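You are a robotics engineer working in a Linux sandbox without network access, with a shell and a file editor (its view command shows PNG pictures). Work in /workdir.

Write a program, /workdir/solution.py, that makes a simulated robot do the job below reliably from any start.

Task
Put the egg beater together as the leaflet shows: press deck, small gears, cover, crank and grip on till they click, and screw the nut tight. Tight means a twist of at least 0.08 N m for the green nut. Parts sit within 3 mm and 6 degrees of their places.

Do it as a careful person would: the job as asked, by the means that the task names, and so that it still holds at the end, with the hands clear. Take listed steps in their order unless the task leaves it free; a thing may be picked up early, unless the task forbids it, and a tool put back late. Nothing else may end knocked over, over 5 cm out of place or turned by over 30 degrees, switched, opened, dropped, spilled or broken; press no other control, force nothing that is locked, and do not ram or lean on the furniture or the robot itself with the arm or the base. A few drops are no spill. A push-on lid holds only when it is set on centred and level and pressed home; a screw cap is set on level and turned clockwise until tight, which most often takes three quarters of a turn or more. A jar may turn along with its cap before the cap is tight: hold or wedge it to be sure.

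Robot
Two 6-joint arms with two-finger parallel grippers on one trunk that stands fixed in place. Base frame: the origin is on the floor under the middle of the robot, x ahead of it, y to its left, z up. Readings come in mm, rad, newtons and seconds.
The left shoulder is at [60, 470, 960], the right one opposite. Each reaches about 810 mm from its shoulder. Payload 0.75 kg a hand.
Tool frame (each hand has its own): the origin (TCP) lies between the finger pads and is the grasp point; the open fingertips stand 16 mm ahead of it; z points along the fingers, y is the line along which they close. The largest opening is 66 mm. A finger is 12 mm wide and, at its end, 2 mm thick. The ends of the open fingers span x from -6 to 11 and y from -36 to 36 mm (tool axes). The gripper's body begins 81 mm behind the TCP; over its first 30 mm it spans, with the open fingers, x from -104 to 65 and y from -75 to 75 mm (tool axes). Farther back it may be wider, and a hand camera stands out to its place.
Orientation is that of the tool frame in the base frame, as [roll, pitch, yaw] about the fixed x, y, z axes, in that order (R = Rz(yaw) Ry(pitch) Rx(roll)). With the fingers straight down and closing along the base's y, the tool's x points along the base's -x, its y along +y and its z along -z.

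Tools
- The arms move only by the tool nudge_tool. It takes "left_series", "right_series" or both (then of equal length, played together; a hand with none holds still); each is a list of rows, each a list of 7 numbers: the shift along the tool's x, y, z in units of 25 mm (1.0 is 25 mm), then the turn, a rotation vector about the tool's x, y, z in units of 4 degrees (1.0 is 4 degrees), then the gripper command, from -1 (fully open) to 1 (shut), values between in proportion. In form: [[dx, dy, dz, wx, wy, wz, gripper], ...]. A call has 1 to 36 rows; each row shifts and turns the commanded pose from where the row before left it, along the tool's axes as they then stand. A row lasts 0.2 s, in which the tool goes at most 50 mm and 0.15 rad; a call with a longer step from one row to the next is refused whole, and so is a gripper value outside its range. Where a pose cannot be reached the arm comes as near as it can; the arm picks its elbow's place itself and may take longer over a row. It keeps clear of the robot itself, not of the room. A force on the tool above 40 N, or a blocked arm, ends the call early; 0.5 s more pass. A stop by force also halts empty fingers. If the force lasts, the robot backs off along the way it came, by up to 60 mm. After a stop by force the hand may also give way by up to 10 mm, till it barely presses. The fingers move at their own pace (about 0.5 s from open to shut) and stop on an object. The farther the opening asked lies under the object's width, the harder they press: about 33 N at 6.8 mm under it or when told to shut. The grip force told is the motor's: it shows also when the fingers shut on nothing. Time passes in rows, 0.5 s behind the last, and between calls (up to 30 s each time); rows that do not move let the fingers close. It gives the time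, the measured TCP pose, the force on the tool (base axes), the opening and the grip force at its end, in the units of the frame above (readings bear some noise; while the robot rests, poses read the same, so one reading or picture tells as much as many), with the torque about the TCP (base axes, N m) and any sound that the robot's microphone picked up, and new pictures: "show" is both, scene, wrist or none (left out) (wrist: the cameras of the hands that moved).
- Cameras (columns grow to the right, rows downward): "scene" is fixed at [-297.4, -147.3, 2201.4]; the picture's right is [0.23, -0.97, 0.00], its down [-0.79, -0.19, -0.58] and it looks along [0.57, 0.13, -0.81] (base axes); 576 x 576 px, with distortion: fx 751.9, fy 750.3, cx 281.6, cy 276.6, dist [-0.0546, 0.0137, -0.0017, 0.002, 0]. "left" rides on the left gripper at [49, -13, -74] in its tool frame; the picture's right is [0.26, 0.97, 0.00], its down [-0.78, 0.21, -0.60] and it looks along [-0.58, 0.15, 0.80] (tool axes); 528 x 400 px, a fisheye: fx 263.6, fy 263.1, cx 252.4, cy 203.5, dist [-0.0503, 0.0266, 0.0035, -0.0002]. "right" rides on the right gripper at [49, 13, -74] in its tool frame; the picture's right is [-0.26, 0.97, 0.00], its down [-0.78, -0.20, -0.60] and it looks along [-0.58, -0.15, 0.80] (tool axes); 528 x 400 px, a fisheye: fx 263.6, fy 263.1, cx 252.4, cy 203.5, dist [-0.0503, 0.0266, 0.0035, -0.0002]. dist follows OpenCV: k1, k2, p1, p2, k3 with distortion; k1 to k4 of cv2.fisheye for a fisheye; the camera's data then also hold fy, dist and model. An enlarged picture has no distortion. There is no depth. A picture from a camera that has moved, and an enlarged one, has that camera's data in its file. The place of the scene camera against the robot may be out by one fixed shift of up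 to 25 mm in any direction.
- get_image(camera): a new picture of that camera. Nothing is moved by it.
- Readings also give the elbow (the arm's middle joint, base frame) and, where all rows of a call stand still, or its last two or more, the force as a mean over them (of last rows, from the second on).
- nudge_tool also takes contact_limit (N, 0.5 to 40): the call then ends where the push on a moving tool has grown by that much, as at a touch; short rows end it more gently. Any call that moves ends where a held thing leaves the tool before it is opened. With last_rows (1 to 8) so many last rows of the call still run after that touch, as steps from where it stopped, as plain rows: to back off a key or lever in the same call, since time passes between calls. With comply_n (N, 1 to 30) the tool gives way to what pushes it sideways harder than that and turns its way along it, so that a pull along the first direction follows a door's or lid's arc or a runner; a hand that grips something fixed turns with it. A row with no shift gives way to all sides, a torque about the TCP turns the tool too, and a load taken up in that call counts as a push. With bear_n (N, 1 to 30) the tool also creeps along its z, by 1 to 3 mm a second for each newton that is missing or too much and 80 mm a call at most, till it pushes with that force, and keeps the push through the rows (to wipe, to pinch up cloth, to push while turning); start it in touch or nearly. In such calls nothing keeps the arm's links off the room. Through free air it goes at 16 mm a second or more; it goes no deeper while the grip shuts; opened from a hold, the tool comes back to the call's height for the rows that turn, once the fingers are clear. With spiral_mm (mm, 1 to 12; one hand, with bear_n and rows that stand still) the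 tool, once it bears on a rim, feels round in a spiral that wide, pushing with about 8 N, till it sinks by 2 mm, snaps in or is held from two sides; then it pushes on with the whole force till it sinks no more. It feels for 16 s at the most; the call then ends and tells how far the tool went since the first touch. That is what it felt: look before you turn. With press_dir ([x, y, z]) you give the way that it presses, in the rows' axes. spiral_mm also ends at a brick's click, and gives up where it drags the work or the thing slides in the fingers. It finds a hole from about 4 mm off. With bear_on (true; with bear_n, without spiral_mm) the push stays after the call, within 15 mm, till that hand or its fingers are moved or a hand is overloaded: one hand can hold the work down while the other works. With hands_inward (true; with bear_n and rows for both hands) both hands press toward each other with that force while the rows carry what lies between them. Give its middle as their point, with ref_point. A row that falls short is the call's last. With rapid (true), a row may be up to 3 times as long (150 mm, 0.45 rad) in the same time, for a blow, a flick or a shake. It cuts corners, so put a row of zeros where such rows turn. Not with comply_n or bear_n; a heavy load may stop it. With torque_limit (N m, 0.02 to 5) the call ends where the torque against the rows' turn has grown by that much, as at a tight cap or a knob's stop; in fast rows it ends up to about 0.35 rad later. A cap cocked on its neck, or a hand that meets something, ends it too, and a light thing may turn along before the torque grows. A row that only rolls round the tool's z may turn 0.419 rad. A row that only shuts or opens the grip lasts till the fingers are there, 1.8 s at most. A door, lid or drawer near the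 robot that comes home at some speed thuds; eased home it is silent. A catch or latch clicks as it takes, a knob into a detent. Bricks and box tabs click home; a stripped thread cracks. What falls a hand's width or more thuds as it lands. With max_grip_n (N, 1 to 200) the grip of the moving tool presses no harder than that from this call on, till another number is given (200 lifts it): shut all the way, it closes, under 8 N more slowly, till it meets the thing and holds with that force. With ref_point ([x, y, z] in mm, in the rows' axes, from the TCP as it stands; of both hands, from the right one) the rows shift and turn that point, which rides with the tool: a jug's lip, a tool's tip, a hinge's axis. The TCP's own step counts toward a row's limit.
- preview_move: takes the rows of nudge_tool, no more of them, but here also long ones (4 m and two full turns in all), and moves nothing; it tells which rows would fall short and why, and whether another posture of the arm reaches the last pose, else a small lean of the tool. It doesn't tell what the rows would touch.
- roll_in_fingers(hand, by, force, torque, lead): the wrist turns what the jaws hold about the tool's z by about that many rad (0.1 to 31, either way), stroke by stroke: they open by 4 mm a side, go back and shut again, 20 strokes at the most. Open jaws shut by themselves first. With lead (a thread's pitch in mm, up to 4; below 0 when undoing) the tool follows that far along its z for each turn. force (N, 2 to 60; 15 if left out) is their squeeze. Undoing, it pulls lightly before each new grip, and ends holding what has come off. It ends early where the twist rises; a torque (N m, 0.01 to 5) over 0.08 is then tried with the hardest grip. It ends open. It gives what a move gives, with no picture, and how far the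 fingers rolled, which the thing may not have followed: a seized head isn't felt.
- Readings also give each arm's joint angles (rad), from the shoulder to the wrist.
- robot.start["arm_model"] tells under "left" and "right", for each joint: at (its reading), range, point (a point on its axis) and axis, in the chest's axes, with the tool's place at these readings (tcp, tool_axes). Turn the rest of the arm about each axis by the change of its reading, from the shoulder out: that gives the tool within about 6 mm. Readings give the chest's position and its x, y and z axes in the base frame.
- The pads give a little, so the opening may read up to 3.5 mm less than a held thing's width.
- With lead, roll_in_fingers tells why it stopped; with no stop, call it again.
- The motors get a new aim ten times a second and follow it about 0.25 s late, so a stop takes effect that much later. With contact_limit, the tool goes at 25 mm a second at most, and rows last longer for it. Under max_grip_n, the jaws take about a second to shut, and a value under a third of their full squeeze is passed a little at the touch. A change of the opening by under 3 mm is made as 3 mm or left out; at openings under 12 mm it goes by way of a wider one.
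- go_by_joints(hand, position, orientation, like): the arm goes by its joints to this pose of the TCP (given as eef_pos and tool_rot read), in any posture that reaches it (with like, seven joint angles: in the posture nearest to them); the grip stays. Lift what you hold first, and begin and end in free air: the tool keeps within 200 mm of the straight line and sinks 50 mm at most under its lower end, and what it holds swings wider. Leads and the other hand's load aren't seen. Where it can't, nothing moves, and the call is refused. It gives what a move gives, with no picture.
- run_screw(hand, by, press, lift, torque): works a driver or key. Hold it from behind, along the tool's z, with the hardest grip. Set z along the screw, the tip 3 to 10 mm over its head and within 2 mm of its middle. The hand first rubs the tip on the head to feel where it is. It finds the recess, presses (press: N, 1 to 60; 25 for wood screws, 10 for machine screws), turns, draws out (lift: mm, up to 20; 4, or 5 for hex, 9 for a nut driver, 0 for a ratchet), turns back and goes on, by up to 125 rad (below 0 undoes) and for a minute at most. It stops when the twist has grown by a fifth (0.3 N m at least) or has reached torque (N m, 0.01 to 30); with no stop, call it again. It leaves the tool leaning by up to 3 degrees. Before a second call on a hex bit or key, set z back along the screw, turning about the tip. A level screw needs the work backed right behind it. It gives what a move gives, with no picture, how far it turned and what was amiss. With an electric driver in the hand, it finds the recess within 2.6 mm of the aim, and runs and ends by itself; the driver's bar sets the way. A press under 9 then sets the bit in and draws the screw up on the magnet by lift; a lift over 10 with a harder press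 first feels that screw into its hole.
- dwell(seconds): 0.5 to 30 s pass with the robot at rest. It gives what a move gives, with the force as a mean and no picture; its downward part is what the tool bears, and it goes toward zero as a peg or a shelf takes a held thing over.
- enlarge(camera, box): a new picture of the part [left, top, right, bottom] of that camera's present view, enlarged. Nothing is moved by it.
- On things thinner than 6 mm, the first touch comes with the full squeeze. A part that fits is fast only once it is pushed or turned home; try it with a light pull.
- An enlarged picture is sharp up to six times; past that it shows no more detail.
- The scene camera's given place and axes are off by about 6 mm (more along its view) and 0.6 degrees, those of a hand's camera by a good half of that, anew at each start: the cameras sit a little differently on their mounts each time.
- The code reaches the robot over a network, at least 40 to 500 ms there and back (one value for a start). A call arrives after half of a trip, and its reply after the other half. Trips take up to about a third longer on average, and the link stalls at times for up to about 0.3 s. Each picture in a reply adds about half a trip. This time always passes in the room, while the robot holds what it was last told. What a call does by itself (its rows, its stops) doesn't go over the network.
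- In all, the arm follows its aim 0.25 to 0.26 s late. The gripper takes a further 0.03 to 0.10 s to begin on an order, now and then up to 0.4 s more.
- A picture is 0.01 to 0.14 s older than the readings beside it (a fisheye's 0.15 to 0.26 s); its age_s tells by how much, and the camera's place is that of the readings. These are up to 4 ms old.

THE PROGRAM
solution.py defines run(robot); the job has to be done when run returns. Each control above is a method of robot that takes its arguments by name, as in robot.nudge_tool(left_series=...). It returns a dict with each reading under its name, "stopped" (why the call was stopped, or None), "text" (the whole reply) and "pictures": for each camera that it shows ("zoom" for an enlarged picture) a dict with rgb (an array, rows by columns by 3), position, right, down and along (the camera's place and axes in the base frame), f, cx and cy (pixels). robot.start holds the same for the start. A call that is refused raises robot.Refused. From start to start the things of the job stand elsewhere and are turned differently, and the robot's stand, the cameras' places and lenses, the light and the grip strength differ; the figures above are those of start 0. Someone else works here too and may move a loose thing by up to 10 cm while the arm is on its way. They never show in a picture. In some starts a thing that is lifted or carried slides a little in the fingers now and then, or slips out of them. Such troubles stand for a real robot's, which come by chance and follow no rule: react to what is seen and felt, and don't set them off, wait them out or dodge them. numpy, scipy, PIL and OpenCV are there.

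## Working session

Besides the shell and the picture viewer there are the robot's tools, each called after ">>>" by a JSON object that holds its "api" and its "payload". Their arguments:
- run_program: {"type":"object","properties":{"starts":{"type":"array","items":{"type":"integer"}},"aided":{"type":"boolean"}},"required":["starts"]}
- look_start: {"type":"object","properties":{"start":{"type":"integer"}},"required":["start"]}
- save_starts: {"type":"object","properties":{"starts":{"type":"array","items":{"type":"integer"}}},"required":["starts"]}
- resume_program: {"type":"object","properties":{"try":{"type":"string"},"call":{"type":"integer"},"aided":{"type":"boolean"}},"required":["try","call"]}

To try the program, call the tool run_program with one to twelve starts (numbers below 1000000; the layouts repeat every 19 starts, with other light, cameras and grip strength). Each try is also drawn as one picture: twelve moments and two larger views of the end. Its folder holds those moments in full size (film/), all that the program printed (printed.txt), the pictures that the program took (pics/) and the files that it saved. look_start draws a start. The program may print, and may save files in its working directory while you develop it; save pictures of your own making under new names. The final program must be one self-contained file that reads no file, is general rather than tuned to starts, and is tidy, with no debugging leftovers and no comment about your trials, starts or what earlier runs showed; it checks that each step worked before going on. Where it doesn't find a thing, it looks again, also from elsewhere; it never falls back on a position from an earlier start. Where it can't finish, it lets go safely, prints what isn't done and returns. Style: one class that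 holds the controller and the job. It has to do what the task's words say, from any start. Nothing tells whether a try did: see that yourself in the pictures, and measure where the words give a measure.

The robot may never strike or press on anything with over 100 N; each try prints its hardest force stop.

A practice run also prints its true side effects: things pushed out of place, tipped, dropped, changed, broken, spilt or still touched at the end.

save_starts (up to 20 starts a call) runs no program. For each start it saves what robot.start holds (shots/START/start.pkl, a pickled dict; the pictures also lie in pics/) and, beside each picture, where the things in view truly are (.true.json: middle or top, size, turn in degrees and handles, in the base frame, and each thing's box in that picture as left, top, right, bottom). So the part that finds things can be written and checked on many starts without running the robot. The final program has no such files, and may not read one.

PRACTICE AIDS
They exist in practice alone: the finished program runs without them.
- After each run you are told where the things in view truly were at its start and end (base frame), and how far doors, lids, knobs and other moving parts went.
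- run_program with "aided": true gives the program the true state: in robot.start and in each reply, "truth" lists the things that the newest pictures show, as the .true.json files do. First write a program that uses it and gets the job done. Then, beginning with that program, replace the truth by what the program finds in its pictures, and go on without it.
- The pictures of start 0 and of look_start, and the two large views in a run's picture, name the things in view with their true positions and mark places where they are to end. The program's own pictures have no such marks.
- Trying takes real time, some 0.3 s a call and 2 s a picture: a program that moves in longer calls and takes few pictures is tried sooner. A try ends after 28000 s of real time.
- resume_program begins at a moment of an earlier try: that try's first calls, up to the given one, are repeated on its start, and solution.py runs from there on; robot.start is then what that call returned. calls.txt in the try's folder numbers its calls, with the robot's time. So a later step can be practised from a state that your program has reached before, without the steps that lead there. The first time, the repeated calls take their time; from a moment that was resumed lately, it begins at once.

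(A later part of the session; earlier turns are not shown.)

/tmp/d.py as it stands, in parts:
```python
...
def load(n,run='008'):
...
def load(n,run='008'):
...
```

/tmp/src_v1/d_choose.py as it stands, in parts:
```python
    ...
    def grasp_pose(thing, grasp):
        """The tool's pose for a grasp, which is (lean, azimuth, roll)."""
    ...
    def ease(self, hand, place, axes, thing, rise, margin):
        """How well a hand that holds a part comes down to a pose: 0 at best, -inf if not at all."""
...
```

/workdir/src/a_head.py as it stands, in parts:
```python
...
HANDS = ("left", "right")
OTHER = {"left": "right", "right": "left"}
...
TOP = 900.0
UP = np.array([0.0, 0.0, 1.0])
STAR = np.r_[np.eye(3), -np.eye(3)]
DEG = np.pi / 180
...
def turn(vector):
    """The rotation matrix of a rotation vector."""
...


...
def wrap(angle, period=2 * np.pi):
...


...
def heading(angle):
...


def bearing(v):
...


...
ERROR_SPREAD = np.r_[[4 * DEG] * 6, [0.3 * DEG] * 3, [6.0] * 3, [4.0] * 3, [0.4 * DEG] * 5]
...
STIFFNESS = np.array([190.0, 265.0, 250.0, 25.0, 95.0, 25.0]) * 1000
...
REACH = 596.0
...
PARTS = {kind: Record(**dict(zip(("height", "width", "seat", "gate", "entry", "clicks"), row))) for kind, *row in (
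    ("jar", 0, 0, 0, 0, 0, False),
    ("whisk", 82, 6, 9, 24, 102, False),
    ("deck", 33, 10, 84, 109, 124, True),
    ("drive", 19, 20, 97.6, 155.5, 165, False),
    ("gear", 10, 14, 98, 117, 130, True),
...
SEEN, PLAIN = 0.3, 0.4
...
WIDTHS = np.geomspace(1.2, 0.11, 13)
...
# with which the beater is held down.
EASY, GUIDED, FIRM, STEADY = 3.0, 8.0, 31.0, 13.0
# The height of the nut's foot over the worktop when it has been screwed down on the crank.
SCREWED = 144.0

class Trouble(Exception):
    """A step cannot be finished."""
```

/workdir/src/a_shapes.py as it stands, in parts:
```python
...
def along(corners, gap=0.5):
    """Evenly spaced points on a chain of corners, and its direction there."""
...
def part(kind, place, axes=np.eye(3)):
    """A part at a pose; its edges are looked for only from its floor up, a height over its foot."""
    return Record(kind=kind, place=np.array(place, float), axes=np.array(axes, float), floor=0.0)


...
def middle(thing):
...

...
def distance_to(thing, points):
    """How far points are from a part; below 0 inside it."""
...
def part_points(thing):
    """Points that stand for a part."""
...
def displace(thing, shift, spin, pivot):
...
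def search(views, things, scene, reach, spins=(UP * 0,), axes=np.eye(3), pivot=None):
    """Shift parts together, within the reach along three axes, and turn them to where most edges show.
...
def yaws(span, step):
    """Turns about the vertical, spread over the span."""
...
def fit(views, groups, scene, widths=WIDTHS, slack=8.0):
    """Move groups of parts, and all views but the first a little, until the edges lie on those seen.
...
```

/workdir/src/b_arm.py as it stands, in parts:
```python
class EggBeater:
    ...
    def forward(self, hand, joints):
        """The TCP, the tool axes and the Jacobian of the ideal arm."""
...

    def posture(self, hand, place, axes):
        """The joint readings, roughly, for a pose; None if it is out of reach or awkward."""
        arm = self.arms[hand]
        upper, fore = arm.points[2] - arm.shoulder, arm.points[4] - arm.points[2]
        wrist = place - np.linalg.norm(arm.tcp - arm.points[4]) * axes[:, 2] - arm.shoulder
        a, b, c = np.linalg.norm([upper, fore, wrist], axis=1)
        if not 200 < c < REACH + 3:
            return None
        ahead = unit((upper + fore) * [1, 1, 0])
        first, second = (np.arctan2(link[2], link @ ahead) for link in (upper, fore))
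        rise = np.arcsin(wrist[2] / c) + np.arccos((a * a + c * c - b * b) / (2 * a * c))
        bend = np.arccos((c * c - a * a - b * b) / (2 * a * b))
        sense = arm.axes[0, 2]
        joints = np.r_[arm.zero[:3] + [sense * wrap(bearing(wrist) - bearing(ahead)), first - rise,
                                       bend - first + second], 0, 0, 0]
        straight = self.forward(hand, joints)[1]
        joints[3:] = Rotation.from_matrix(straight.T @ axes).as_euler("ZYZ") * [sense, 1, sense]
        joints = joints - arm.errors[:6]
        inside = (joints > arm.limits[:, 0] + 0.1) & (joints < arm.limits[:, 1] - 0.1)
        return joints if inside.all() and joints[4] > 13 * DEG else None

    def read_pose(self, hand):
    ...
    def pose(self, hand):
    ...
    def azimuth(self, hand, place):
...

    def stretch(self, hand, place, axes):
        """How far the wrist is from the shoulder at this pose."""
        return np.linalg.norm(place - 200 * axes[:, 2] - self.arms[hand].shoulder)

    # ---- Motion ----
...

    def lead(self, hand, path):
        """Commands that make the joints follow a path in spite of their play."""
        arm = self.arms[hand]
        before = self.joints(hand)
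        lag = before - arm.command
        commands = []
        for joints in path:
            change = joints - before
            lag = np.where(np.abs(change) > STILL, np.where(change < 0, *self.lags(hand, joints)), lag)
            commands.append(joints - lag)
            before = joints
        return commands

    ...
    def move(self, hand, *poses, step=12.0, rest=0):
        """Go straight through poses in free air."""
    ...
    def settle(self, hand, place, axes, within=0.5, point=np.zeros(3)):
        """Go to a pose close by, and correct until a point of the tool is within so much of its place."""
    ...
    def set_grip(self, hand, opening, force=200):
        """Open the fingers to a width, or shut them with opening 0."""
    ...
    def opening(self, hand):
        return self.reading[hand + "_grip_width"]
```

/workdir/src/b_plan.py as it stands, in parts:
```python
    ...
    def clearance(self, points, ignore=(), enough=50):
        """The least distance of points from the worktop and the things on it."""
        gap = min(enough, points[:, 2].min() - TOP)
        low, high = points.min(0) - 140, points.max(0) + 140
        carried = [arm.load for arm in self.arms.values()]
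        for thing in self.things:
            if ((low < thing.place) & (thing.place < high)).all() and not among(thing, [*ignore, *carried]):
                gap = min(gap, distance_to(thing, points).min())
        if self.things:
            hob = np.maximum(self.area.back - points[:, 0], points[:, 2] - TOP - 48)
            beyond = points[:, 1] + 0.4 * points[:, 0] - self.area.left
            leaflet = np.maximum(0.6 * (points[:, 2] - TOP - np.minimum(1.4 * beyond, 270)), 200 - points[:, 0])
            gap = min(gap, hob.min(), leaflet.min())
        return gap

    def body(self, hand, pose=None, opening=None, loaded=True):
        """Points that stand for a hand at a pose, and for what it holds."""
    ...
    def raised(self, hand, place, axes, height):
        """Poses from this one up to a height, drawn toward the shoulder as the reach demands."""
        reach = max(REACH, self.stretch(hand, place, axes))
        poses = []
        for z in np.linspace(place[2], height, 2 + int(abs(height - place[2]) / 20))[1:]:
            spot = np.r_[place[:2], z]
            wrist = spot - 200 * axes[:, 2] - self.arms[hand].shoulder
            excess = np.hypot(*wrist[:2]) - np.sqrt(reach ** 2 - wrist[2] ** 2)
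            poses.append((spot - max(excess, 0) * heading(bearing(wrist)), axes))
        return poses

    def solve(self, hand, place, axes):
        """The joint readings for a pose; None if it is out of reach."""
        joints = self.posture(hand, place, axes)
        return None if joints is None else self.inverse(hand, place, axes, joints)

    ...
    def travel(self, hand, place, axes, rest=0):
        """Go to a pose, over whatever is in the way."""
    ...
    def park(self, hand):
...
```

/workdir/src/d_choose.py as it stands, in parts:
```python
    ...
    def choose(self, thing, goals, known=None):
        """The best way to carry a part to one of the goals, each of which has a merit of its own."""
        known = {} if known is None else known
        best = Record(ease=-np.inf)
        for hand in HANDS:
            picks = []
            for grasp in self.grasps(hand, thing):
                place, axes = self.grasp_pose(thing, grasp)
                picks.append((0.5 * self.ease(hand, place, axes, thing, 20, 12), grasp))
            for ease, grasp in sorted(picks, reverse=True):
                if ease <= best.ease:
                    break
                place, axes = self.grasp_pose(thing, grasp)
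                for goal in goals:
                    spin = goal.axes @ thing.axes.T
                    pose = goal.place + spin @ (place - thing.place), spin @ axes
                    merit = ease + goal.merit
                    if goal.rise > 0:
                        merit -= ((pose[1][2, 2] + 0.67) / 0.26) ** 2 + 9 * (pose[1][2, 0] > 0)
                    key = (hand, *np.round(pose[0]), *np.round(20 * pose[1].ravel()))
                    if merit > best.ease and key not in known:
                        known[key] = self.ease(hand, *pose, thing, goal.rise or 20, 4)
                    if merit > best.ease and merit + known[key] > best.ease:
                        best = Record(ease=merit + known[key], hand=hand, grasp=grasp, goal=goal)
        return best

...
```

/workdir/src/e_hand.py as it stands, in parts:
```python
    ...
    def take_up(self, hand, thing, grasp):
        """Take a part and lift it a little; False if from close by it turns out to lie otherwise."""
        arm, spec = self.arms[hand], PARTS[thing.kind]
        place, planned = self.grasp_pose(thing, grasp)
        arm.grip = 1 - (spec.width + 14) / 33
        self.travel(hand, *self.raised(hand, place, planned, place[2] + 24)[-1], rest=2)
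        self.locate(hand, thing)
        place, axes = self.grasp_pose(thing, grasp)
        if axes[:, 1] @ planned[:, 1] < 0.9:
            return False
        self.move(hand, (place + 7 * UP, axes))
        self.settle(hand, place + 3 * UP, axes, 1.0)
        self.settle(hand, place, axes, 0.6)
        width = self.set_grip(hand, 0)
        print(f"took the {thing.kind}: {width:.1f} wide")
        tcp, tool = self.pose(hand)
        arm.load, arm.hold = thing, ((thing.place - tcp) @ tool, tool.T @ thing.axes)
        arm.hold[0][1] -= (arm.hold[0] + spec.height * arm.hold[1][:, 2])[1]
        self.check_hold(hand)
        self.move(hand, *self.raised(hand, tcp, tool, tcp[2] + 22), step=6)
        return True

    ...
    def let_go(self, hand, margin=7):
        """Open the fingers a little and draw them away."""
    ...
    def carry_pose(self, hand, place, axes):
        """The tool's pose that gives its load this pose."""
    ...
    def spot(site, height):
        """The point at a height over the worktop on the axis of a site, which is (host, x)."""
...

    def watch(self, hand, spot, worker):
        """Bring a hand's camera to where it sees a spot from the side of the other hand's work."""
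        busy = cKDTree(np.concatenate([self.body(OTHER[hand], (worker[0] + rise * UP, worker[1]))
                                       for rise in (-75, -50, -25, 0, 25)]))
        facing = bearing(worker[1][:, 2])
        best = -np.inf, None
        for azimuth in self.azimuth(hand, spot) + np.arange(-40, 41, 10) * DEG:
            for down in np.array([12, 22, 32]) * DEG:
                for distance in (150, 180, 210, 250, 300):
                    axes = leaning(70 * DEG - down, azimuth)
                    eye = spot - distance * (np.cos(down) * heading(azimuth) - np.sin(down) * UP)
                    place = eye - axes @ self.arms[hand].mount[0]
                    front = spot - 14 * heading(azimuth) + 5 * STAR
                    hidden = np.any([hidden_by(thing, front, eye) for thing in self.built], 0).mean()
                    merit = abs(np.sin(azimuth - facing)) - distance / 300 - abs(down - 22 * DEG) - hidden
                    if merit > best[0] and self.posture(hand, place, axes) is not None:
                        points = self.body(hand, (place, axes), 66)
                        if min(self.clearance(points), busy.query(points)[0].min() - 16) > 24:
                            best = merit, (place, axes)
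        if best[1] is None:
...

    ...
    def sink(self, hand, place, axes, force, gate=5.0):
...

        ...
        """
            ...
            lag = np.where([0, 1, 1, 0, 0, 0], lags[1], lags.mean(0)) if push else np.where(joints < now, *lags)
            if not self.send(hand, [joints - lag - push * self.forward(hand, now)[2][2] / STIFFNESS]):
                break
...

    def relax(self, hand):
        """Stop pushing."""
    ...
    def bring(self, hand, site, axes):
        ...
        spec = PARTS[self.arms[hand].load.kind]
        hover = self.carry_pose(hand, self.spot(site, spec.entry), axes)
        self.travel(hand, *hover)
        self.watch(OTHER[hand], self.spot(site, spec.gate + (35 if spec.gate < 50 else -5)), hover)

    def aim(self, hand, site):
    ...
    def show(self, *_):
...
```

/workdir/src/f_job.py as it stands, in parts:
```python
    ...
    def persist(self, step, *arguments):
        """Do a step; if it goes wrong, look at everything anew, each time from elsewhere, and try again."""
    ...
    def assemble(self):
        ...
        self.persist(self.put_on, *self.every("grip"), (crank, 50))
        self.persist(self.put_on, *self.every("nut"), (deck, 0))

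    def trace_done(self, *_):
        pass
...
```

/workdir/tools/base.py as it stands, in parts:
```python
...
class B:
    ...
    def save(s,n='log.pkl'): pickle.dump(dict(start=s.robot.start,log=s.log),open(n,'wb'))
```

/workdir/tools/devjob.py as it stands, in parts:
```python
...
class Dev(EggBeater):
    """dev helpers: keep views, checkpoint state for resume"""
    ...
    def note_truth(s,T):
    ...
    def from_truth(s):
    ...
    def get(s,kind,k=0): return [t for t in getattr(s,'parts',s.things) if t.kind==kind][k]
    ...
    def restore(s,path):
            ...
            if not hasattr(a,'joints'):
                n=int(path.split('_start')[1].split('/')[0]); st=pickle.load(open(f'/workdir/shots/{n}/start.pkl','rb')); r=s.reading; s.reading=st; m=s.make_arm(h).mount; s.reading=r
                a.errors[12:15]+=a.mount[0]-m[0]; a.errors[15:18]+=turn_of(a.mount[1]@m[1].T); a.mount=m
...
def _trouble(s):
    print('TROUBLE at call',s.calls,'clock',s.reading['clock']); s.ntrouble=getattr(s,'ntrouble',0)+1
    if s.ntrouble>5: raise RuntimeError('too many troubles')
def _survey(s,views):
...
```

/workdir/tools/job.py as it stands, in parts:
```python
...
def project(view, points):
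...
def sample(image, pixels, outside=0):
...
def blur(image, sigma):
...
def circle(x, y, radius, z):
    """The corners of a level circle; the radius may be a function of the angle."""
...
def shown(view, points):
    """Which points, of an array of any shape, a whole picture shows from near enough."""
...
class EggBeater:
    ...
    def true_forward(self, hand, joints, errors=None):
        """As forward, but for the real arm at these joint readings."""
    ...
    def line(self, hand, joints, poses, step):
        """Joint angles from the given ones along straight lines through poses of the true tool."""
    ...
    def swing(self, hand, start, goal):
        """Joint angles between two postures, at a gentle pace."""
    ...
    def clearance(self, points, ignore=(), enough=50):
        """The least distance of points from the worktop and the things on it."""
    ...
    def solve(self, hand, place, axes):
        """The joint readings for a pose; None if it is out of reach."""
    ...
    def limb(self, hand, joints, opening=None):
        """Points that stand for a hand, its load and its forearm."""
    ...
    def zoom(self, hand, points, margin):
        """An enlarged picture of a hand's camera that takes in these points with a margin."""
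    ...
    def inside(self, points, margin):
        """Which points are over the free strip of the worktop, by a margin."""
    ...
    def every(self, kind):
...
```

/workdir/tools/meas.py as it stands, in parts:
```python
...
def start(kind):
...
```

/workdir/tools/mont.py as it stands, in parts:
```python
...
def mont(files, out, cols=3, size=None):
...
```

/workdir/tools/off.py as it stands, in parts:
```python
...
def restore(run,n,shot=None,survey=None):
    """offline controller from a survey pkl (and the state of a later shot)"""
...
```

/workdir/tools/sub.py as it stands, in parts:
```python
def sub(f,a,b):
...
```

```bash
cd /workdir; cat > /tmp/a2.py <<'E'
import sys; sys.path.insert(0,'/workdir/tools')
from off import *
j=restore('021',15)
ims=[]
for v in j.views[8:]:
    im=v.rgb.copy()
    for z,c in ((0,(0,255,0)),(48,(255,0,255))):
        pts=np.array([[j.area.back,y,TOP+z] for y in range(-560,200,8)]); 
        for p,ok in zip(project(v,pts),shown(v,pts)):
            if ok: cv2.circle(im,tuple(int(x) for x in p),1,c,-1)
    ims.append(np.ascontiguousarray(im[::-1,::-1]))
from mont import mont
mont([ims[0],ims[1],ims[3],ims[5]],'v/hob.jpg',2)
E
python3 /tmp/a2.py; cat tools/mont.py; python3 -c "
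from PIL import Image
im=Image.open('/workdir/shots/15/pics/000_scene.png'); im.resize((864,864),Image.LANCZOS).save('/workdir/v/sc.png')"
```

```text
import sys
from PIL import Image
def mont(files, out, cols=3, size=None):
    ims=[Image.open(f).convert('RGB') if isinstance(f,str) else Image.fromarray(f) for f in files]
    if size: ims=[im.resize((size,int(im.height*size/im.width)),Image.LANCZOS) for im in ims]
    w=max(i.width for i in ims); h=max(i.height for i in ims)
    rows=(len(ims)+cols-1)//cols
    M=Image.new('RGB',(w*cols,h*rows))
    for k,im in enumerate(ims): M.paste(im,((k%cols)*w,(k//cols)*h))
    M.save(out)
if __name__=='__main__':
    out=sys.argv[1]; cols=int(sys.argv[2]); size=int(sys.argv[3]) or None
    mont(sys.argv[4:],out,cols,size)
```

View /workdir/v/hob.jpg

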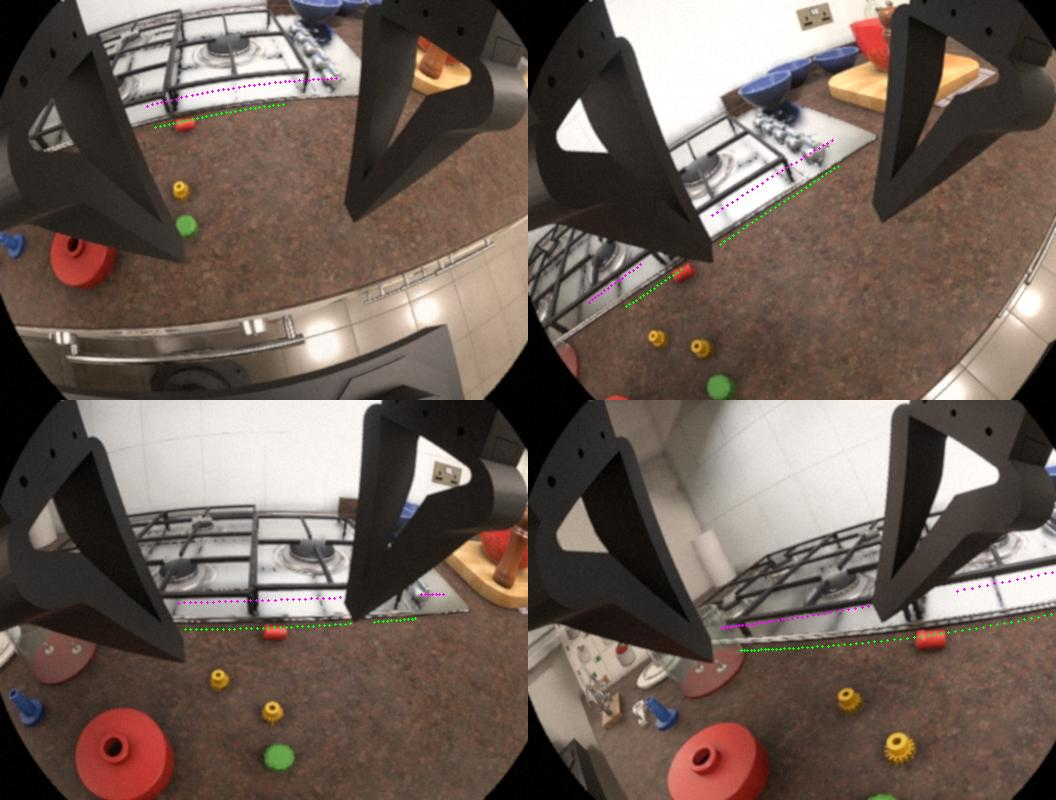

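View /workdir/v/sc.png

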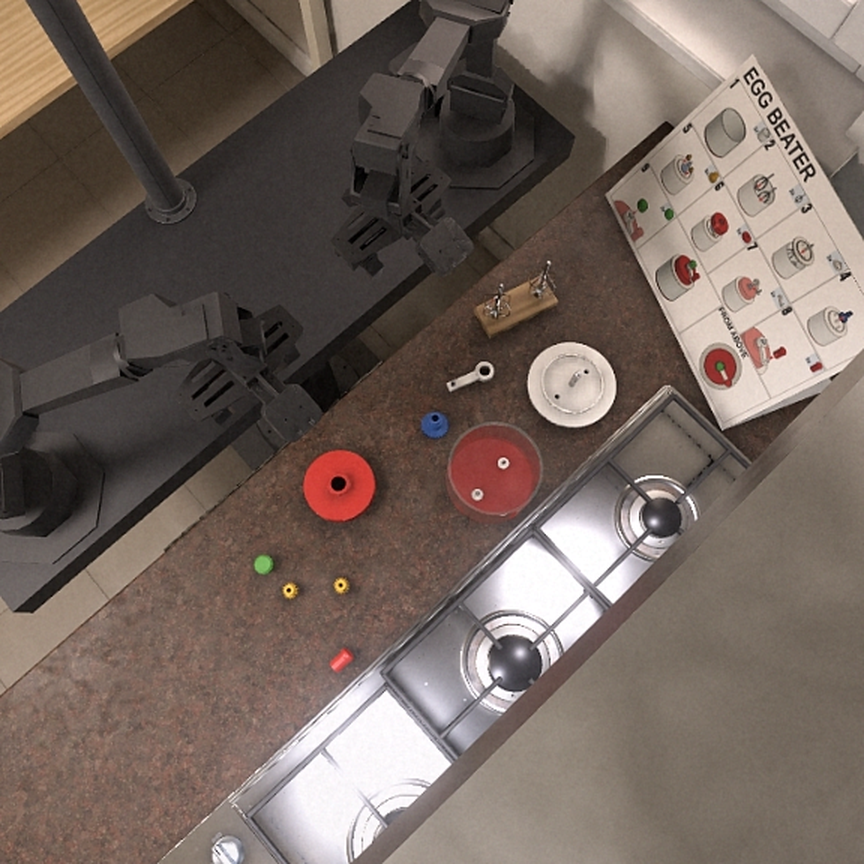

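```bash
cd /workdir; cat > /tmp/a3.py <<'E'
import sys; sys.path.insert(0,'/workdir/tools')
from off import *
from mont import mont
out=[]
for n in (15,0):
    j=restore('021',n); b=j.area.back; print(n,j.area)
    # cross-section: for each (x,z) mean brightness along y per view
    xs=np.arange(b-30,b+100,0.5); zs=np.arange(70,-10,-0.5); ys=np.arange(-330,-20,2.)
    acc=[]
    for v in j.views:
        P=np.stack(np.meshgrid(xs,ys,TOP+zs,indexing='ij'),-1)
        px=project(v,P); ok=shown(v,P[::8,:,::8]).mean((0,2))>0.95
        if ok.sum()<30: continue
        g=v.rgb.mean(2).astype(np.float32); q=px[:,ok]
        s=sample(g,q.reshape(len(xs),-1,2)).reshape(len(xs),ok.sum(),len(zs))
        acc.append(np.median(s,1).T)
    print(len(acc))
    acc=np.array(acc); hp=np.array([a-blur(a,10) for a in acc])
    im=np.clip(128+3*hp.mean(0),0,255).astype(np.uint8); im=cv2.cvtColor(cv2.resize(im,None,fx=2.4,fy=2.4),cv2.COLOR_GRAY2RGB)
    for x in range(-20,100,10): cv2.line(im,(int((x+30)*4.8),0),(int((x+30)*4.8),8 if x else 400),(255,0,0))
    for z in range(0,70,10): cv2.line(im,(0,int((70-z)*4.8)),(8 if z else 700,int((70-z)*4.8)),(255,0,0))
    out.append(im)
mont(out,'v/hob.jpg',2)
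E
python3 /tmp/a3.py
```

```text
15 namespace(front=np.float64(276.0), back=np.float64(582.0), left=np.int64(616))
5
0 namespace(front=np.float64(324.0), back=np.float64(632.0), left=np.int64(596))
1
```

View /workdir/v/hob.jpg

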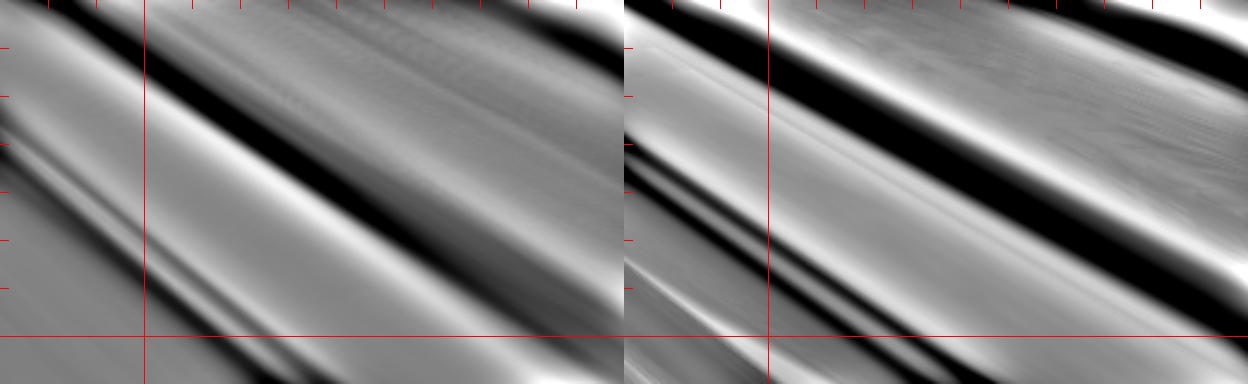

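```bash
cd /workdir; ls runs/*/survey*.pkl; ls runs | tail -50 | tr '\n' ' '; cat tools/sub.py
```

```text
runs/020_start3/survey51.pkl
runs/020_start5/survey51.pkl
runs/021_start0/survey51.pkl
runs/021_start1/survey51.pkl
runs/021_start12/survey51.pkl
runs/021_start15/survey51.pkl
runs/021_start6/survey51.pkl
runs/021_start9/survey51.pkl
001_start0 003_start0 004_start0 005_start0 006_start0 007_start0 008_start0 008_start1 008_start2 008_start3 008_start4 008_start5 008_start6 008_start7 008_start8 008_start9 009_start0 010_start0 011_start0 012_start0 013_start0 014_start0 015_start0 016_start0 017_start0 018_start0 019_start0 019_start1 019_start3 020_start3 020_start5 021_start0 021_start1 021_start12 021_start15 021_start6 021_start9 def sub(f,a,b):
    f=f if '/' in f else '/workdir/src/'+f
    s=open(f).read(); assert s.count(a)==1,(f,s.count(a),a); open(f,'w').write(s.replace(a,b))
```

```bash
cd /workdir; ls runs/008_start3; cat /tmp/d4.py; python3 - <<'E'
import json
T=json.load(open('/workdir/shots/15/pics/000_scene.true.json'))
for t in (T if isinstance(T,list) else T['things']): print({k:v for k,v in t.items() if k!='box'})
E
```

```text
calls.txt
cp_cal.pkl
film
film.png
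k000_survey.png
k001_survey.png
k002_survey.png
k003_survey.png
k004_survey.png
k005_survey.png
k006_survey.png
k007_survey.png
k008_survey.png
k009_survey.png
k010_survey.png
k011_survey.png
k012_survey.png
kept.pkl
pics
printed.txt
solution.py
from d import *
ims=[]
def wyaw(t): return bearing(t.axes[:,2] if is_lying(t) else t.axes[:,0])/DEG
for n in map(int,sys.argv[1:]):
    j,V=load(n); j.from_truth(); T=j.things; A=j.area; j.things=[]; t0=time.time(); j.show=lambda *a:None
    j.parts=[part(k,GRID[0,0]) for k in ("jar", "deck", "cover", "rack", "whisk", "whisk", "crank", "drive", "gear", "gear", "nut", "grip")]; j.built=j.parts[:1]
    j.take_stock(V); R=[]
    for t in j.things:
        k=t.kind; true=min((x for x in T if x.kind==k),key=lambda x:np.linalg.norm((middle(x)-middle(t))[:2]))
        R.append((k,0,middle(t)[:2],middle(true)[:2],wrap(wyaw(t)-wyaw(true),(SHAPES[k].period/DEG or 360)),is_lying(t)))
    P=np.array([r[2] for r in R]); Q=np.array([r[3] for r in R]); M=np.linalg.lstsq(np.c_[Q,np.ones(len(Q))],P,rcond=None)[0]; E=np.linalg.norm(np.c_[Q,np.ones(len(Q))]@M-P,axis=1)
    print(n,len(R),' '.join(f'{r[0]}:{e:.1f}'+(f'/{r[4]:.0f}°' if r[0] in('deck','jar','rack','crank','whisk') else '')+'L'*int(r[5]) for r,e in zip(R,E)),round(time.time()-t0),flush=True)
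    g=j.get('grip'); v=min((v for v in V if shown(v,middle(g)[None])[0]),key=lambda v:np.linalg.norm(v.place-g.place)); x,y=project(v,middle(g)).astype(int)*6
    pickle.dump(np.pad(overlay(v,[g],k=6,flip=False),((130,130),(130,130),(0,0)))[y:y+260,x:x+260],open(f'g{n}.pkl','wb'))
{'name': 'beating jar', 'centre': [520.0, 54.0, 946.0], 'size': [128.0, 128.0, 92.0], 'yaw': 97.0, 'tilt': 0, 'foot_top_z': [900.0, 992.0]}
{'name': 'beater whisk', 'centre': [363.0, 307.0, 968.0], 'size': [49.0, 45.0, 108.0], 'yaw': -105.0, 'tilt': 0, 'foot_top_z': [914.0, 1022.0]}
{'name': 'beater whisk', 'centre': [343.0, 233.0, 968.0], 'size': [49.0, 45.0, 108.0], 'yaw': -105.0, 'tilt': 0, 'foot_top_z': [914.0, 1022.0]}
{'name': 'drive gear', 'centre': [407.0, 51.0, 923.0], 'size': [39.0, 39.0, 46.0], 'yaw': 25.0, 'tilt': 0, 'foot_top_z': [900.0, 946.0]}
{'name': 'gear deck', 'centre': [500.0, 241.0, 936.0], 'size': [132.0, 132.0, 72.0], 'yaw': -92.0, 'tilt': 0, 'foot_top_z': [900.0, 971.0]}
{'name': 'small gear', 'centre': [445.0, -262.0, 909.0], 'size': [19.0, 19.0, 18.0], 'yaw': -165.0, 'tilt': 0, 'foot_top_z': [900.0, 918.0]}
{'name': 'small gear', 'centre': [489.0, -204.0, 909.0], 'size': [19.0, 19.0, 18.0], 'yaw': -53.0, 'tilt': 0, 'foot_top_z': [900.0, 918.0]}
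{'name': 'gear cover', 'centre': [382.0, -113.0, 916.0], 'size': [102.0, 102.0, 33.0], 'yaw': 178.0, 'tilt': 0, 'foot_top_z': [900.0, 933.0]}
{'name': 'crank arm', 'centre': [389.0, 140.0, 913.0], 'size': [74.0, 28.0, 27.0], 'yaw': -108.0, 'tilt': 0, 'foot_top_z': [900.0, 927.0]}
{'name': 'crank grip', 'centre': [565.0, -270.0, 910.0], 'size': [21.0, 21.0, 30.0], 'yaw': -11.0, 'tilt': 85, 'foot_top_z': [895.0, 925.0]}
{'name': 'green nut', 'centre': [393.0, -265.0, 908.0], 'size': [26.0, 26.0, 16.0], 'yaw': -40.0, 'tilt': 0, 'foot_top_z': [900.0, 916.0]}
{'name': 'whisk rack', 'centre': [353.0, 270.0, 914.0], 'size': [120.0, 52.0, 28.0], 'yaw': -105.0, 'tilt': 0, 'foot_top_z': [900.0, 928.0]}
{'name': 'oven mode dial', 'centre': [269.0, 20.0, 796.0], 'handles': [[266.0, 20.0, 796.0]], 'moves': 'turns', 'axis': [1.0, 0.0, 0.0], 'pivot': [280.0, 20.0, 796.0], 'now': 0.0, 'shut_open': [0.0, 270.0]}
{'name': 'oven temperature dial', 'centre': [269.0, -320.0, 796.0], 'handles': [[266.0, -320.0, 796.0]], 'moves': 'turns', 'axis': [1.0, 0.0, 0.0], 'pivot': [280.0, -320.0, 796.0], 'now': 0.0, 'shut_open': [0.0, 260.0]}
```

```bash
cd /workdir; cat > src/e_nut.py <<'E'

    # ---- Screwing the nut ----

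    def plan_twist(self, nut, site):
        """The hand that turns the nut, and its grasps along the longest stroke that it has room for."""
        seated = part("nut", self.spot(site, SCREWED))
        best = Record(merit=-np.inf)
        for hand in HANDS:
            for lean in np.array([45, 50, 55, 60]) * DEG:
                run = []
                for aside in np.arange(60, -61, -10) * DEG:
                    grasp = lean, self.azimuth(hand, nut.place) + aside, 0
                    clear = self.ease(hand, *self.grasp_pose(seated, grasp), nut, 14, 16) > -np.inf
                    run = run + [grasp] if clear else []
                    if len(run) > 3 and len(run) - lean > best.merit:
                        best = Record(merit=len(run) - lean, hand=hand, grasps=run)
        if best.merit == -np.inf:
            raise Trouble("there is no room to turn the nut")
        return best.hand, best.grasps

    def gauge(self, hand, nut, site):
        """Fit the beater and the nut on it to an enlarged picture; how far the nut is over its seat."""
        views = [self.zoom(hand, np.r_[part_points(nut), nut.place + 25 * STAR], 2)]
        beater = [thing for thing in self.built if thing is not nut]
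        search(views, beater + [nut], self.things, (5, 5, 0))
        search(views, [nut], self.things, (0.4, 0.4, 1.2), yaws(np.pi / 6, 0.04))
        whole = fit(views, [(beater + [nut], nut.place, [2, 2, 1, 0.005, 0.005, 0.03])], self.things, WIDTHS[:8])
        found = fit(views, [([nut], nut.place, [0.05, 0.05, 0.5, 0, 0, 0.05]),
                            (beater, nut.place, [0.05, 0.05, 0.5, 0, 0, 0.03])], self.things, WIDTHS[4:])
        self.show("gauge", views, [nut, *beater], found)
        if min(share(whole), share(found[0])) < SEEN:
            raise Trouble("the nut is not where it should be")
        height = nut.place[2] - self.spot(site, SCREWED)[2]
        nut.place = self.spot(site, SCREWED + height)
        return height

    def crank_bearing(self, hand):
        """Fit the beater to an enlarged picture; the way its crank points."""
        (crank,), (grip,) = self.every("crank"), self.every("grip")
        views = [self.zoom(hand, np.r_[part_points(crank), part_points(grip)], 18)]
        search(views, self.built, self.things, (4, 4, 0), axes=views[0].axes)
        search(views, self.built, self.things, (0.8, 0.8, 0), yaws(0.6, 0.025), views[0].axes, crank.place)
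        found = fit(views, [(self.built, crank.place, [1, 1, 1, 0.003, 0.003, 0.03])], self.things, WIDTHS[:8])
        self.show("crank", views, [crank, *self.built], found)
        if share(found) < SEEN:
            raise Trouble("the beater is not where it was")
        return bearing(crank.axes[:, 0])

    def twist(self, hand, hold, angle):
        """Carry the fingers clockwise round the upright through a point of the tool, bearing down."""
        tcp, tool = self.pose(hand)
        pivot = tcp + tool @ hold
        spins = [turn(-step * UP) for step in np.linspace(0, angle, 2 + int(angle / (3.5 * DEG)))[1:]]
        path = self.line(hand, self.joints(hand), [(pivot + spin @ (tcp - pivot), spin @ tool) for spin in spins], 99)
        commands = [joints - np.where(joints < before, *self.lags(hand, joints)) - self.bend(hand, joints, STEADY)
                    for before, joints in zip([self.joints(hand), *path], path)]
        if not self.send(hand, commands):
            raise Trouble(f"the {hand} hand was stopped: {self.reading['stopped']}")

    def stroke(self, hand, nut, grasp, angles, bearings):
        """Take the nut and turn it by some angles; True if the beater begins to turn with it.

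        The hand's push holds the jar on the worktop against a twist well over the one that is asked
        for. If there are earlier bearings of the crank, one is added after each angle.
        """
        self.settle(hand, *self.grasp_pose(nut, grasp), 0.6)
        try:
            if abs(self.set_grip(hand, 0) - PARTS["nut"].width + 1) > 3.4:
                raise Trouble(f"the nut is not in the {hand} hand")
            tcp, tool = self.pose(hand)
            hold = (nut.place - tcp) @ tool * [1, 0, 1]
            now = self.joints(hand)
            self.send(hand, [now - self.lags(hand, now).mean(0) - self.bend(hand, now, STEADY * share)
                             for share in (0.3, 0.7, 1)])
            for angle in angles:
                self.twist(hand, hold, angle)
                self.trace_twist(hand, hold, nut)
                if bearings:
                    bearings.append(self.crank_bearing(OTHER[hand]))
                    if wrap(bearings[-3:][0] - bearings[-1]) > 6 * DEG:
                        return True
            return False
        finally:
            self.relax(hand)
            self.set_grip(hand, 38)

    def tighten(self, nut, site):
        """Screw the nut down, stroke by stroke, until it is so tight that it takes the beater along."""
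        hand, grasps = self.plan_twist(nut, site)
        sweep = grasps[0][1] - grasps[-1][1]
        poses = [self.grasp_pose(nut, grasp) for grasp in grasps]
        self.arms[hand].grip = 1 - 38 / 33
        place, axes = poses[len(poses) // 2]
        self.travel(hand, *self.raised(hand, place, axes, place[2] + 20)[-1])
        self.watch(OTHER[hand], nut.place, poses)
        self.gauge(hand, nut, site)
        at, bearings = len(poses) // 2, []
        for _ in range(int(22 * np.pi / sweep)):
            self.move(hand, *[self.grasp_pose(nut, grasp) for grasp in grasps[at::-1]], step=60, rest=1)
            height, at = self.gauge(hand, nut, site), -1
            self.trace_stroke(hand, nut, height)
            if height < 1.6 and not bearings:
                bearings.append(self.crank_bearing(OTHER[hand]))
                self.gauge(hand, nut, site)
            count = len(grasps) - 1 if bearings else 1
            if self.stroke(hand, nut, grasps[0], [sweep / count] * count, bearings):
                return self.let_go(hand, 0)
        raise Trouble("the nut does not get tight")

    def trace_twist(self, *_):
        pass

    trace_stroke = trace_twist
E
python3 - <<'E'
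import sys; sys.path.insert(0,'/workdir/tools')
from sub import sub
sub('a_head.py','EASY, GUIDED, FIRM, STEADY = 3.0, 8.0, 31.0, 13.0','EASY, GUIDED, FIRM, STEADY = 3.0, 8.0, 31.0, 10.0')
sub('a_head.py','SCREWED = 144.0','SCREWED = 145.0')
sub('e_hand.py','''[joints - lag - push * self.forward(hand, now)[2][2] / STIFFNESS]''','''[joints - lag - self.bend(hand, now, push)]''')
sub('b_arm.py','''    def lead(self, hand, path):''','''    def bend(self, hand, joints, push):
        """How far each joint gives way while the TCP pushes down with this force."""
        return push * self.forward(hand, joints)[2][2] / STIFFNESS

    def lead(self, hand, path):''')
sub('e_hand.py','''    def watch(self, hand, spot, worker):
        """Bring a hand's camera to where it sees a spot from the side of the other hand's work."""
        busy = cKDTree(np.concatenate([self.body(OTHER[hand], (worker[0] + rise * UP, worker[1]))
                                       for rise in (-75, -50, -25, 0, 25)]))
        facing = bearing(worker[1][:, 2])
''','''    def watch(self, hand, spot, poses):
        """Bring a hand's camera to where it sees a spot from the side, clear of the other hand at some poses."""
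        busy = cKDTree(np.concatenate([self.body(OTHER[hand], pose) for pose in poses]))
        facing = bearing(sum(axes[:, 2] for _, axes in poses))
''')
sub('e_hand.py','''        hover = self.carry_pose(hand, self.spot(site, spec.entry), axes)
        self.travel(hand, *hover)
        self.watch(OTHER[hand], self.spot(site, spec.gate + (35 if spec.gate < 50 else -5)), hover)
''','''        place, axes = self.carry_pose(hand, self.spot(site, spec.entry), axes)
        self.travel(hand, place, axes)
        self.watch(OTHER[hand], self.spot(site, spec.gate + (35 if spec.gate < 50 else -5)),
                   [(place + rise * UP, axes) for rise in range(-75, 26, 25)])
''')
sub('b_plan.py','''            hob = np.maximum(self.area.back - points[:, 0], points[:, 2] - TOP - 48)''','''            hob = np.maximum(self.area.back + 12 - points[:, 0], points[:, 2] - TOP - 45)''')
sub('b_arm.py','''    def posture(self, hand, place, axes):
        """The joint readings, roughly, for a pose; None if it is out of reach or awkward."""
''','''    def posture(self, hand, place, axes, spare=1):
        """The joint readings, roughly, for a pose; None if it is out of reach or leaves too little to spare."""
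''')
sub('b_arm.py','''        wrist = place - np.linalg.norm(arm.tcp - arm.points[4]) * axes[:, 2] - arm.shoulder
        a, b, c = np.linalg.norm([upper, fore, wrist], axis=1)
        if not 200 < c < REACH + 3:
''','''        wrist = self.wrist(hand, place, axes)
        a, b, c = np.linalg.norm([upper, fore, wrist], axis=1)
        if not 200 < c < REACH + 7 - 4 * spare:
''')
sub('b_arm.py','''        inside = (joints > arm.limits[:, 0] + 0.1) & (joints < arm.limits[:, 1] - 0.1)
        return joints if inside.all() and joints[4] > 13 * DEG else None
''','''        inside = (joints > arm.limits[:, 0] + 0.1 * spare) & (joints < arm.limits[:, 1] - 0.1 * spare)
        return joints if inside.all() and joints[4] > (7 + 6 * spare) * DEG else None
''')
sub('b_arm.py','''    def stretch(self, hand, place, axes):
        """How far the wrist is from the shoulder at this pose."""
        return np.linalg.norm(place - 200 * axes[:, 2] - self.arms[hand].shoulder)
''','''    def wrist(self, hand, place, axes):
        """Where the wrist is at this pose, from the shoulder."""
        arm = self.arms[hand]
        return place - np.linalg.norm(arm.tcp - arm.points[4]) * axes[:, 2] - arm.shoulder - arm.errors[9:12]

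    def stretch(self, hand, place, axes):
        return np.linalg.norm(self.wrist(hand, place, axes))
''')
sub('b_plan.py','''wrist = spot - 200 * axes[:, 2] - self.arms[hand].shoulder''','''wrist = self.wrist(hand, spot, axes)''')
sub('b_plan.py','''        joints = self.posture(hand, place, axes)
        return None if joints''','''        joints = self.posture(hand, place, axes, 0)
        return None if joints''')
sub('f_job.py','''        self.persist(self.put_on, *self.every("nut"), (deck, 0))
''','''        self.persist(self.put_on, *self.every("nut"), (deck, 0))
        self.persist(self.tighten, *self.every("nut"), (deck, 0))
''')
sub('d_choose.py','''picks.append((0.5 * self.ease(hand, place, axes, thing, 20, 12), grasp))''','''failures = sum(side == hand and np.abs(wrap(np.subtract(grasp, old))).max() < 12 * DEG
                               for side, old in thing.tried)
                picks.append((0.5 * self.ease(hand, place, axes, thing, 20, 12) - failures, grasp))''')
sub('a_shapes.py','''    """A part at a pose; its edges are looked for only from its floor up, a height over its foot."""
    return Record(kind=kind, place=np.array(place, float), axes=np.array(axes, float), floor=0.0)''','''    """A part at a pose, with the grasps tried on it; its edges count only from its floor up, a height over its foot."""
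    return Record(kind=kind, place=np.array(place, float), axes=np.array(axes, float), floor=0.0, tried=[])''')
sub('e_hand.py','''        arm.grip = 1 - (spec.width + 14) / 33
''','''        arm.grip = 1 - (spec.width + 12) / 33
        thing.tried.append((hand, grasp))
''')
E
cat > tools/dry.py <<'E'
"""kinematic dry run of the planner on true layouts: dry.py LAYOUTS [seed]; seed>0 moves parts about"""
import sys,json; sys.path.insert(0,'/workdir/tools')
from devjob import *
class Dry(EggBeater):
    def __init__(s,n,seed):
        st=pickle.load(open(f'/workdir/shots/{n}/start.pkl','rb')); s.rng=rng=np.random.default_rng(seed*100+n)
        super().__init__(Record(start=st)); s.reading=dict(st); s.notes=[]; s.worst=99
        T=json.load(open(f'/workdir/shots/{n}/pics/000_scene.true.json')); T=T if isinstance(T,list) else T['things']
        for h in ('left','right'):
            for t in json.load(open(f'/workdir/shots/{n}/pics/000_{h}.true.json')): 
                if not isinstance(t,str) and not any(o['name']==t['name'] and o['centre']==t['centre'] for o in T): T.append(t)
        s.truth={}; Dev.note_truth(s,T); s.get=lambda k,i=0:[t for t in s.things if t.kind==k][i]
        parts=s.parts; Dev.from_truth(s); s.parts=list(s.things)
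        d=s.get('deck').place; dial=[t for t in T if 'dial' in t['name'] and 'pivot' in t]
        front=dial[0]['pivot'][0]-3 if dial else FRONT[n]
        s.area=Record(front=front,back=front+306,left=d[1]+.4*d[0]+172)
        for a in s.arms.values():
            a.errors=rng.normal(size=len(ERROR_SPREAD))*ERROR_SPREAD*0.5; a.command=a.joints.copy()
        if seed:
            for t in s.things:
                if t.kind in('deck','cover','crank','drive','gear','nut','grip') and rng.random()<0.6:
                    for _ in range(200):
                        g=part(t.kind,t.place,t.axes); displace(g,rng.uniform(30,100)*heading(rng.uniform(0,7)),rng.uniform(-1,1)*(3.14 if t.kind!='deck' else .5)*UP,middle(t)); P=part_points(g)
                        if s.inside(P,0).all() and min(distance_to(o,P*[1,1,0]+(TOP+3)*UP).min() for o in s.things if o is not t and o.kind!='whisk')>25: t.place,t.axes=g.place,g.axes; break
    def take(s,r):
        if not hasattr(s,'notes'): return super().take(r)
        for h,a in s.arms.items():
            if a.load is not None:
                tcp,tool=s.pose(h); a.load.place,a.load.axes=tcp+tool@a.hold[0],tool@a.hold[1]
    def synchronise(s,h,c): pass
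    def lags(s,h,q): return np.zeros((2,6))
    def bend(s,h,q,p): return 0
    def learn_play(s,*a): pass
    def send(s,h,commands,rest=0,**o):
        a=s.arms[h]; a.joints=a.command=commands[-1]
        w=33*(1-a.grip)
        s.reading[h+'_grip_width']=w if w>1 else PARTS[s.current.kind].width-1
        s.take(None); return True
    def locate(s,h,t): s.current=t
    def sight(s,*a): pass
    def gauge(s,h,nut,site): s.current=nut; return 0
    def crank_bearing(s,h): s.cb=getattr(s,'cb',0)-0.01*(getattr(s,'nb',0)>20)*20; s.nb=getattr(s,'nb',0)+1; return s.cb
    def sink(s,h,place,axes,force,gate=5): s.move(h,(place,axes)); s.sounds.append('snap'); return 0
    def survey(s,*a):
        for h in HANDS: s.park(h)
    def take_stock(s,v): pass
    def trace_trouble(s):
        s.ntrouble=getattr(s,'ntrouble',0)+1
        if DEBUG: traceback.print_exc()
        if s.ntrouble>3: raise RuntimeError('too many')
    def plan(s,t,g):
        w=super().plan(t,g); s.notes.append(f"{t.kind}{w.hand[0].upper()}{'' if w.goal.rise else '*'}{w.ease:.0f}"); return w
    def plan_twist(s,*a):
        h,g=super().plan_twist(*a); s.notes.append(f'twist{h[0].upper()}{g[0][0]/DEG:.0f}/{10*len(g)-10}'); return h,g
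FRONT={}
DEBUG='v' in sys.argv
if __name__=='__main__':
    import io,contextlib
    seeds=eval(sys.argv[2]) if len(sys.argv)>2 else [0]
    for seed in seeds:
      for n in eval(sys.argv[1]):
        j=Dry(n,seed); t0=time.time(); buf=io.StringIO()
        with contextlib.redirect_stdout(buf):
            try:
                for h in HANDS: j.park(h)
                j.assemble()
                for h in HANDS: j.park(h)
            except Exception as e: print('FAILED again',repr(e)); DEBUG and traceback.print_exc()
        print(n,seed,f'{time.time()-t0:.0f}s',' '.join(j.notes),*['\n     '+l for l in buf.getvalue().splitlines() if 'again' in l],flush=True)
E
python3 tools/dev.py; export OMP_NUM_THREADS=1; (timeout 560 python3 tools/dry.py '[0,15,6,1,2,3,4,5,7,8]' > /tmp/d1.txt 2>&1 &  timeout 560 python3 tools/dry.py '[9,10,11,12,13,14,16,17,18]' > /tmp/d2.txt 2>&1; wait); cat /tmp/d1.txt /tmp/d2.txt
```

```text
0 0 47s whiskL-1 whiskL-0 deckL-0 driveR-2 gearR-2 gearL-2 coverR-2 crankR-3 gripR*-4 gripR-4 nutL-1 twistL55/80
15 0 52s whiskL-0 whiskL-0 deckL-0 driveL-1 gearR*-1 gearL-1 gearR-2 coverL-1 crankL-3 
     the grip cannot be reached; looking again 
     the grip cannot be reached; looking again 
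     the grip cannot be reached; looking again 
     the grip cannot be reached; looking again 
     FAILED again RuntimeError('too many')
6 0 40s whiskR-0 whiskL-0 deckL-0 driveR-1 gearR-4 gearR-1 coverR-1 crankR-4 gripR-3 gripL-3 nutR-1 twistR45/120 
     no clear way for the right hand to [ 279. -174.  941.]; looking again
1 0 65s whiskL-0 whiskL-0 deckL-1 driveR-1 gearR-1 gearL-1 coverR-1 crankR-6 gripR-3 nutL-1 twistL55/90
2 0 98s whiskL-0 whiskL-0 deckL-1 driveR-3 gearL-2 gearR-2 coverL-1 crankL-4 gripR*-5 gripL-4 nutR*-1 nutL-1 twistL50/100
3 0 65s whiskL-0 whiskL-0 deckL-0 driveR-1 gearR-1 gearL-1 coverR-1 crankR-4 gripL-3 nutR-2 twistL45/110
4 0 99s whiskL-0 whiskL-0 deckL-1 driveR-1 gearR-2 gearL-4 coverL-1 crankR*-5 crankL-3 gripR-3 nutR-4 twistL50/120 
     no clear way for the right hand to [ 458.   20. 1088.]; looking again
5 0 58s whiskL-0 whiskL-0 deckL-1 driveR-1 gearL-4 gearR-1 coverL-1 crankR-3 gripR-3 gripR-4 nutL-1 twistL45/100 
     no clear way for the right hand to [ 300. -172.  941.]; looking again 
     no clear way for the right hand to [ 454.   32. 1088.]; looking again
9 0 54s whiskL-0 whiskL-0 deckL-0 driveR-1 gearL-1 gearR-1 coverR-1 crankL-3 gripR-3 nutR-1 twistR45/110
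10 0 40s whiskL-0 whiskL-0 deckL-0 driveR-1 gearR-2 gearL-1 coverR-1 crankL-5 gripR-4 nutR-2 twistL45/120 
     no clear way for the right hand to [ 474.   20. 1087.]; looking again
11 0 60s whiskL-0 whiskL-0 deckL-0 driveR-1 gearR-1 gearR*-2 gearL-2 coverR-1 crankR*-4 crankR-3 gripL-4 nutR-1 twistL45/110
12 0 64s whiskL-0 whiskL-0 deckL-1 driveR-1 gearR-1 gearL-2 coverR-1 crankL-2 gripR-3 nutR-1 twistR45/120
13 0 141s whiskL-0 whiskL-0 deckL-0 driveR-1 gearR-1 gearL-1 coverR-1 crankR*-5 crankL-3 gripR-3 nutR-1 twistL50/120
14 0 89s whiskR-0 whiskL-0 deckL-0 driveR-1 gearL-1 gearR-2 coverR-1 crankR-6 gripR-3 nutR-1 twistR50/120
16 0 100s whiskL-0 whiskL-0 deckL-0 driveR-2 gearR-1 gearL-1 coverL-1 crankR*-4 crankR-3 gripR-4 gripR-5 nutR*-1 nutL-1 twistL55/100 
     no clear way for the right hand to [ 462. -303.  942.]; looking again 
     no clear way for the right hand to [ 486.   11. 1087.]; looking again
```

```bash
cd /workdir; cat > /tmp/a4.py <<'E'
import sys; sys.path.insert(0,'/workdir/tools')
from dry import *
class D(Dry):
    def travel(s,hand,place,axes,rest=0):
        try: super().travel(hand,place,axes,rest)
        except Trouble as e:
            print(e); here,tool=s.pose(hand); goal=s.solve(hand,place,axes); print('here',here,np.round(s.joints(hand)/DEG),'goal',np.round(goal/DEG),'other',s.pose(OTHER[hand])[0], 'clear',s.clearance(s.body(hand)),s.clearance(s.body(hand,(place,axes))))
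            other=cKDTree(s.limb(OTHER[hand],s.joints(OTHER[hand])))
            for height in range(int(min(here[2],place[2])),1230,25):
                try:
                    up,down=([q]+(s.line(hand,q,s.raised(hand,p,a,height),21) if height>p[2] else []) for q,p,a in((s.joints(hand),here,tool),(goal,place,axes)))
                except Trouble as e: print(height,e); continue
                ac=s.swing(hand,up[-1],down[-1]); f=lambda Q:np.round([s.clearance(s.body(hand,s.true_forward(hand,q)[:2])) for q in Q]).astype(int)
                print(height,f(up),f(ac),f(down[::-1]),round(min(other.query(s.limb(hand,q))[0].min() for q in ac)))
            raise SystemExit
j=D(int(sys.argv[1]),0)
for h in HANDS: j.park(h)
j.assemble()
E
export OMP_NUM_THREADS=1; (python3 /tmp/a4.py 6 | tail -14 > /tmp/d1.txt & python3 /tmp/a4.py 10 | tail -14 > /tmp/d2.txt; wait); cat /tmp/d1.txt /tmp/d2.txt
```

```text
no clear way for the right hand to [ 279. -174.  941.]
here [ 435.74  -20.17 1081.84] [ 44.  26.  60.  25.  67. -39.] goal [ 63.  34.  77. -17. 116. -18.] other [ 250.  330. 1170.] clear 18.243704432644414 16.15427709278147
941 [18] [  4  -6 -11 -10  -1   1   6  13   6  11  16] [16] 280
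966 [18] [  4  -5 -11  -4   8  14  23  25  30  37] [37 26 16] 279
991 the right hand cannot reach [ 279. -174.  991.]
1016 the right hand cannot reach [ 279. -174.  997.]
1041 the right hand cannot reach [ 279. -174. 1001.]
1066 the right hand cannot reach [ 279. -174.  995.]
1091 the right hand cannot reach [ 279. -174.  997.]
1116 the right hand cannot reach [ 279. -174. 1000.]
1141 the right hand cannot reach [ 279. -174. 1001.]
1166 the right hand cannot reach [ 279. -174.  997.]
1191 the right hand cannot reach [ 279. -174.  999.]
1216 the right hand cannot reach [ 279. -174. 1000.]
no clear way for the right hand to [ 474.   20. 1087.]
here [ 378.21 -176.94  939.96] [ 56.  40.  66. -27. 109. -37.] goal [51. 31. 56.  2. 50. -1.] other [ 250.  330. 1170.] clear 21.72871748563864 11.730835432813342
939 [22] [19 17 16 13 22 34 21  9  1 -2 12] [12] 271
964 [22 34 45] [37 33 24 21 29 44 25 10  0 -2 12] [12] 270
989 [22 38 45 50] [48 43 35 31 36 41 39 25  8  0 -1 12] [12] 270
1014 [22 40 46 50 50] [50 50 50 43 43 44 50 37 18 10  5  0 12] [12] 268
1039 the right hand cannot reach [ 378. -177. 1039.]
1064 the right hand cannot reach [ 378. -177. 1046.]
1089 the right hand cannot reach [ 378. -177. 1033.]
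1114 the right hand cannot reach [ 378. -177. 1037.]
1139 the right hand cannot reach [ 378. -177. 1039.]
1164 the right hand cannot reach [ 378. -177. 1033.]
1189 the right hand cannot reach [ 378. -177. 1036.]
1214 the right hand cannot reach [ 378. -177. 1038.]
```

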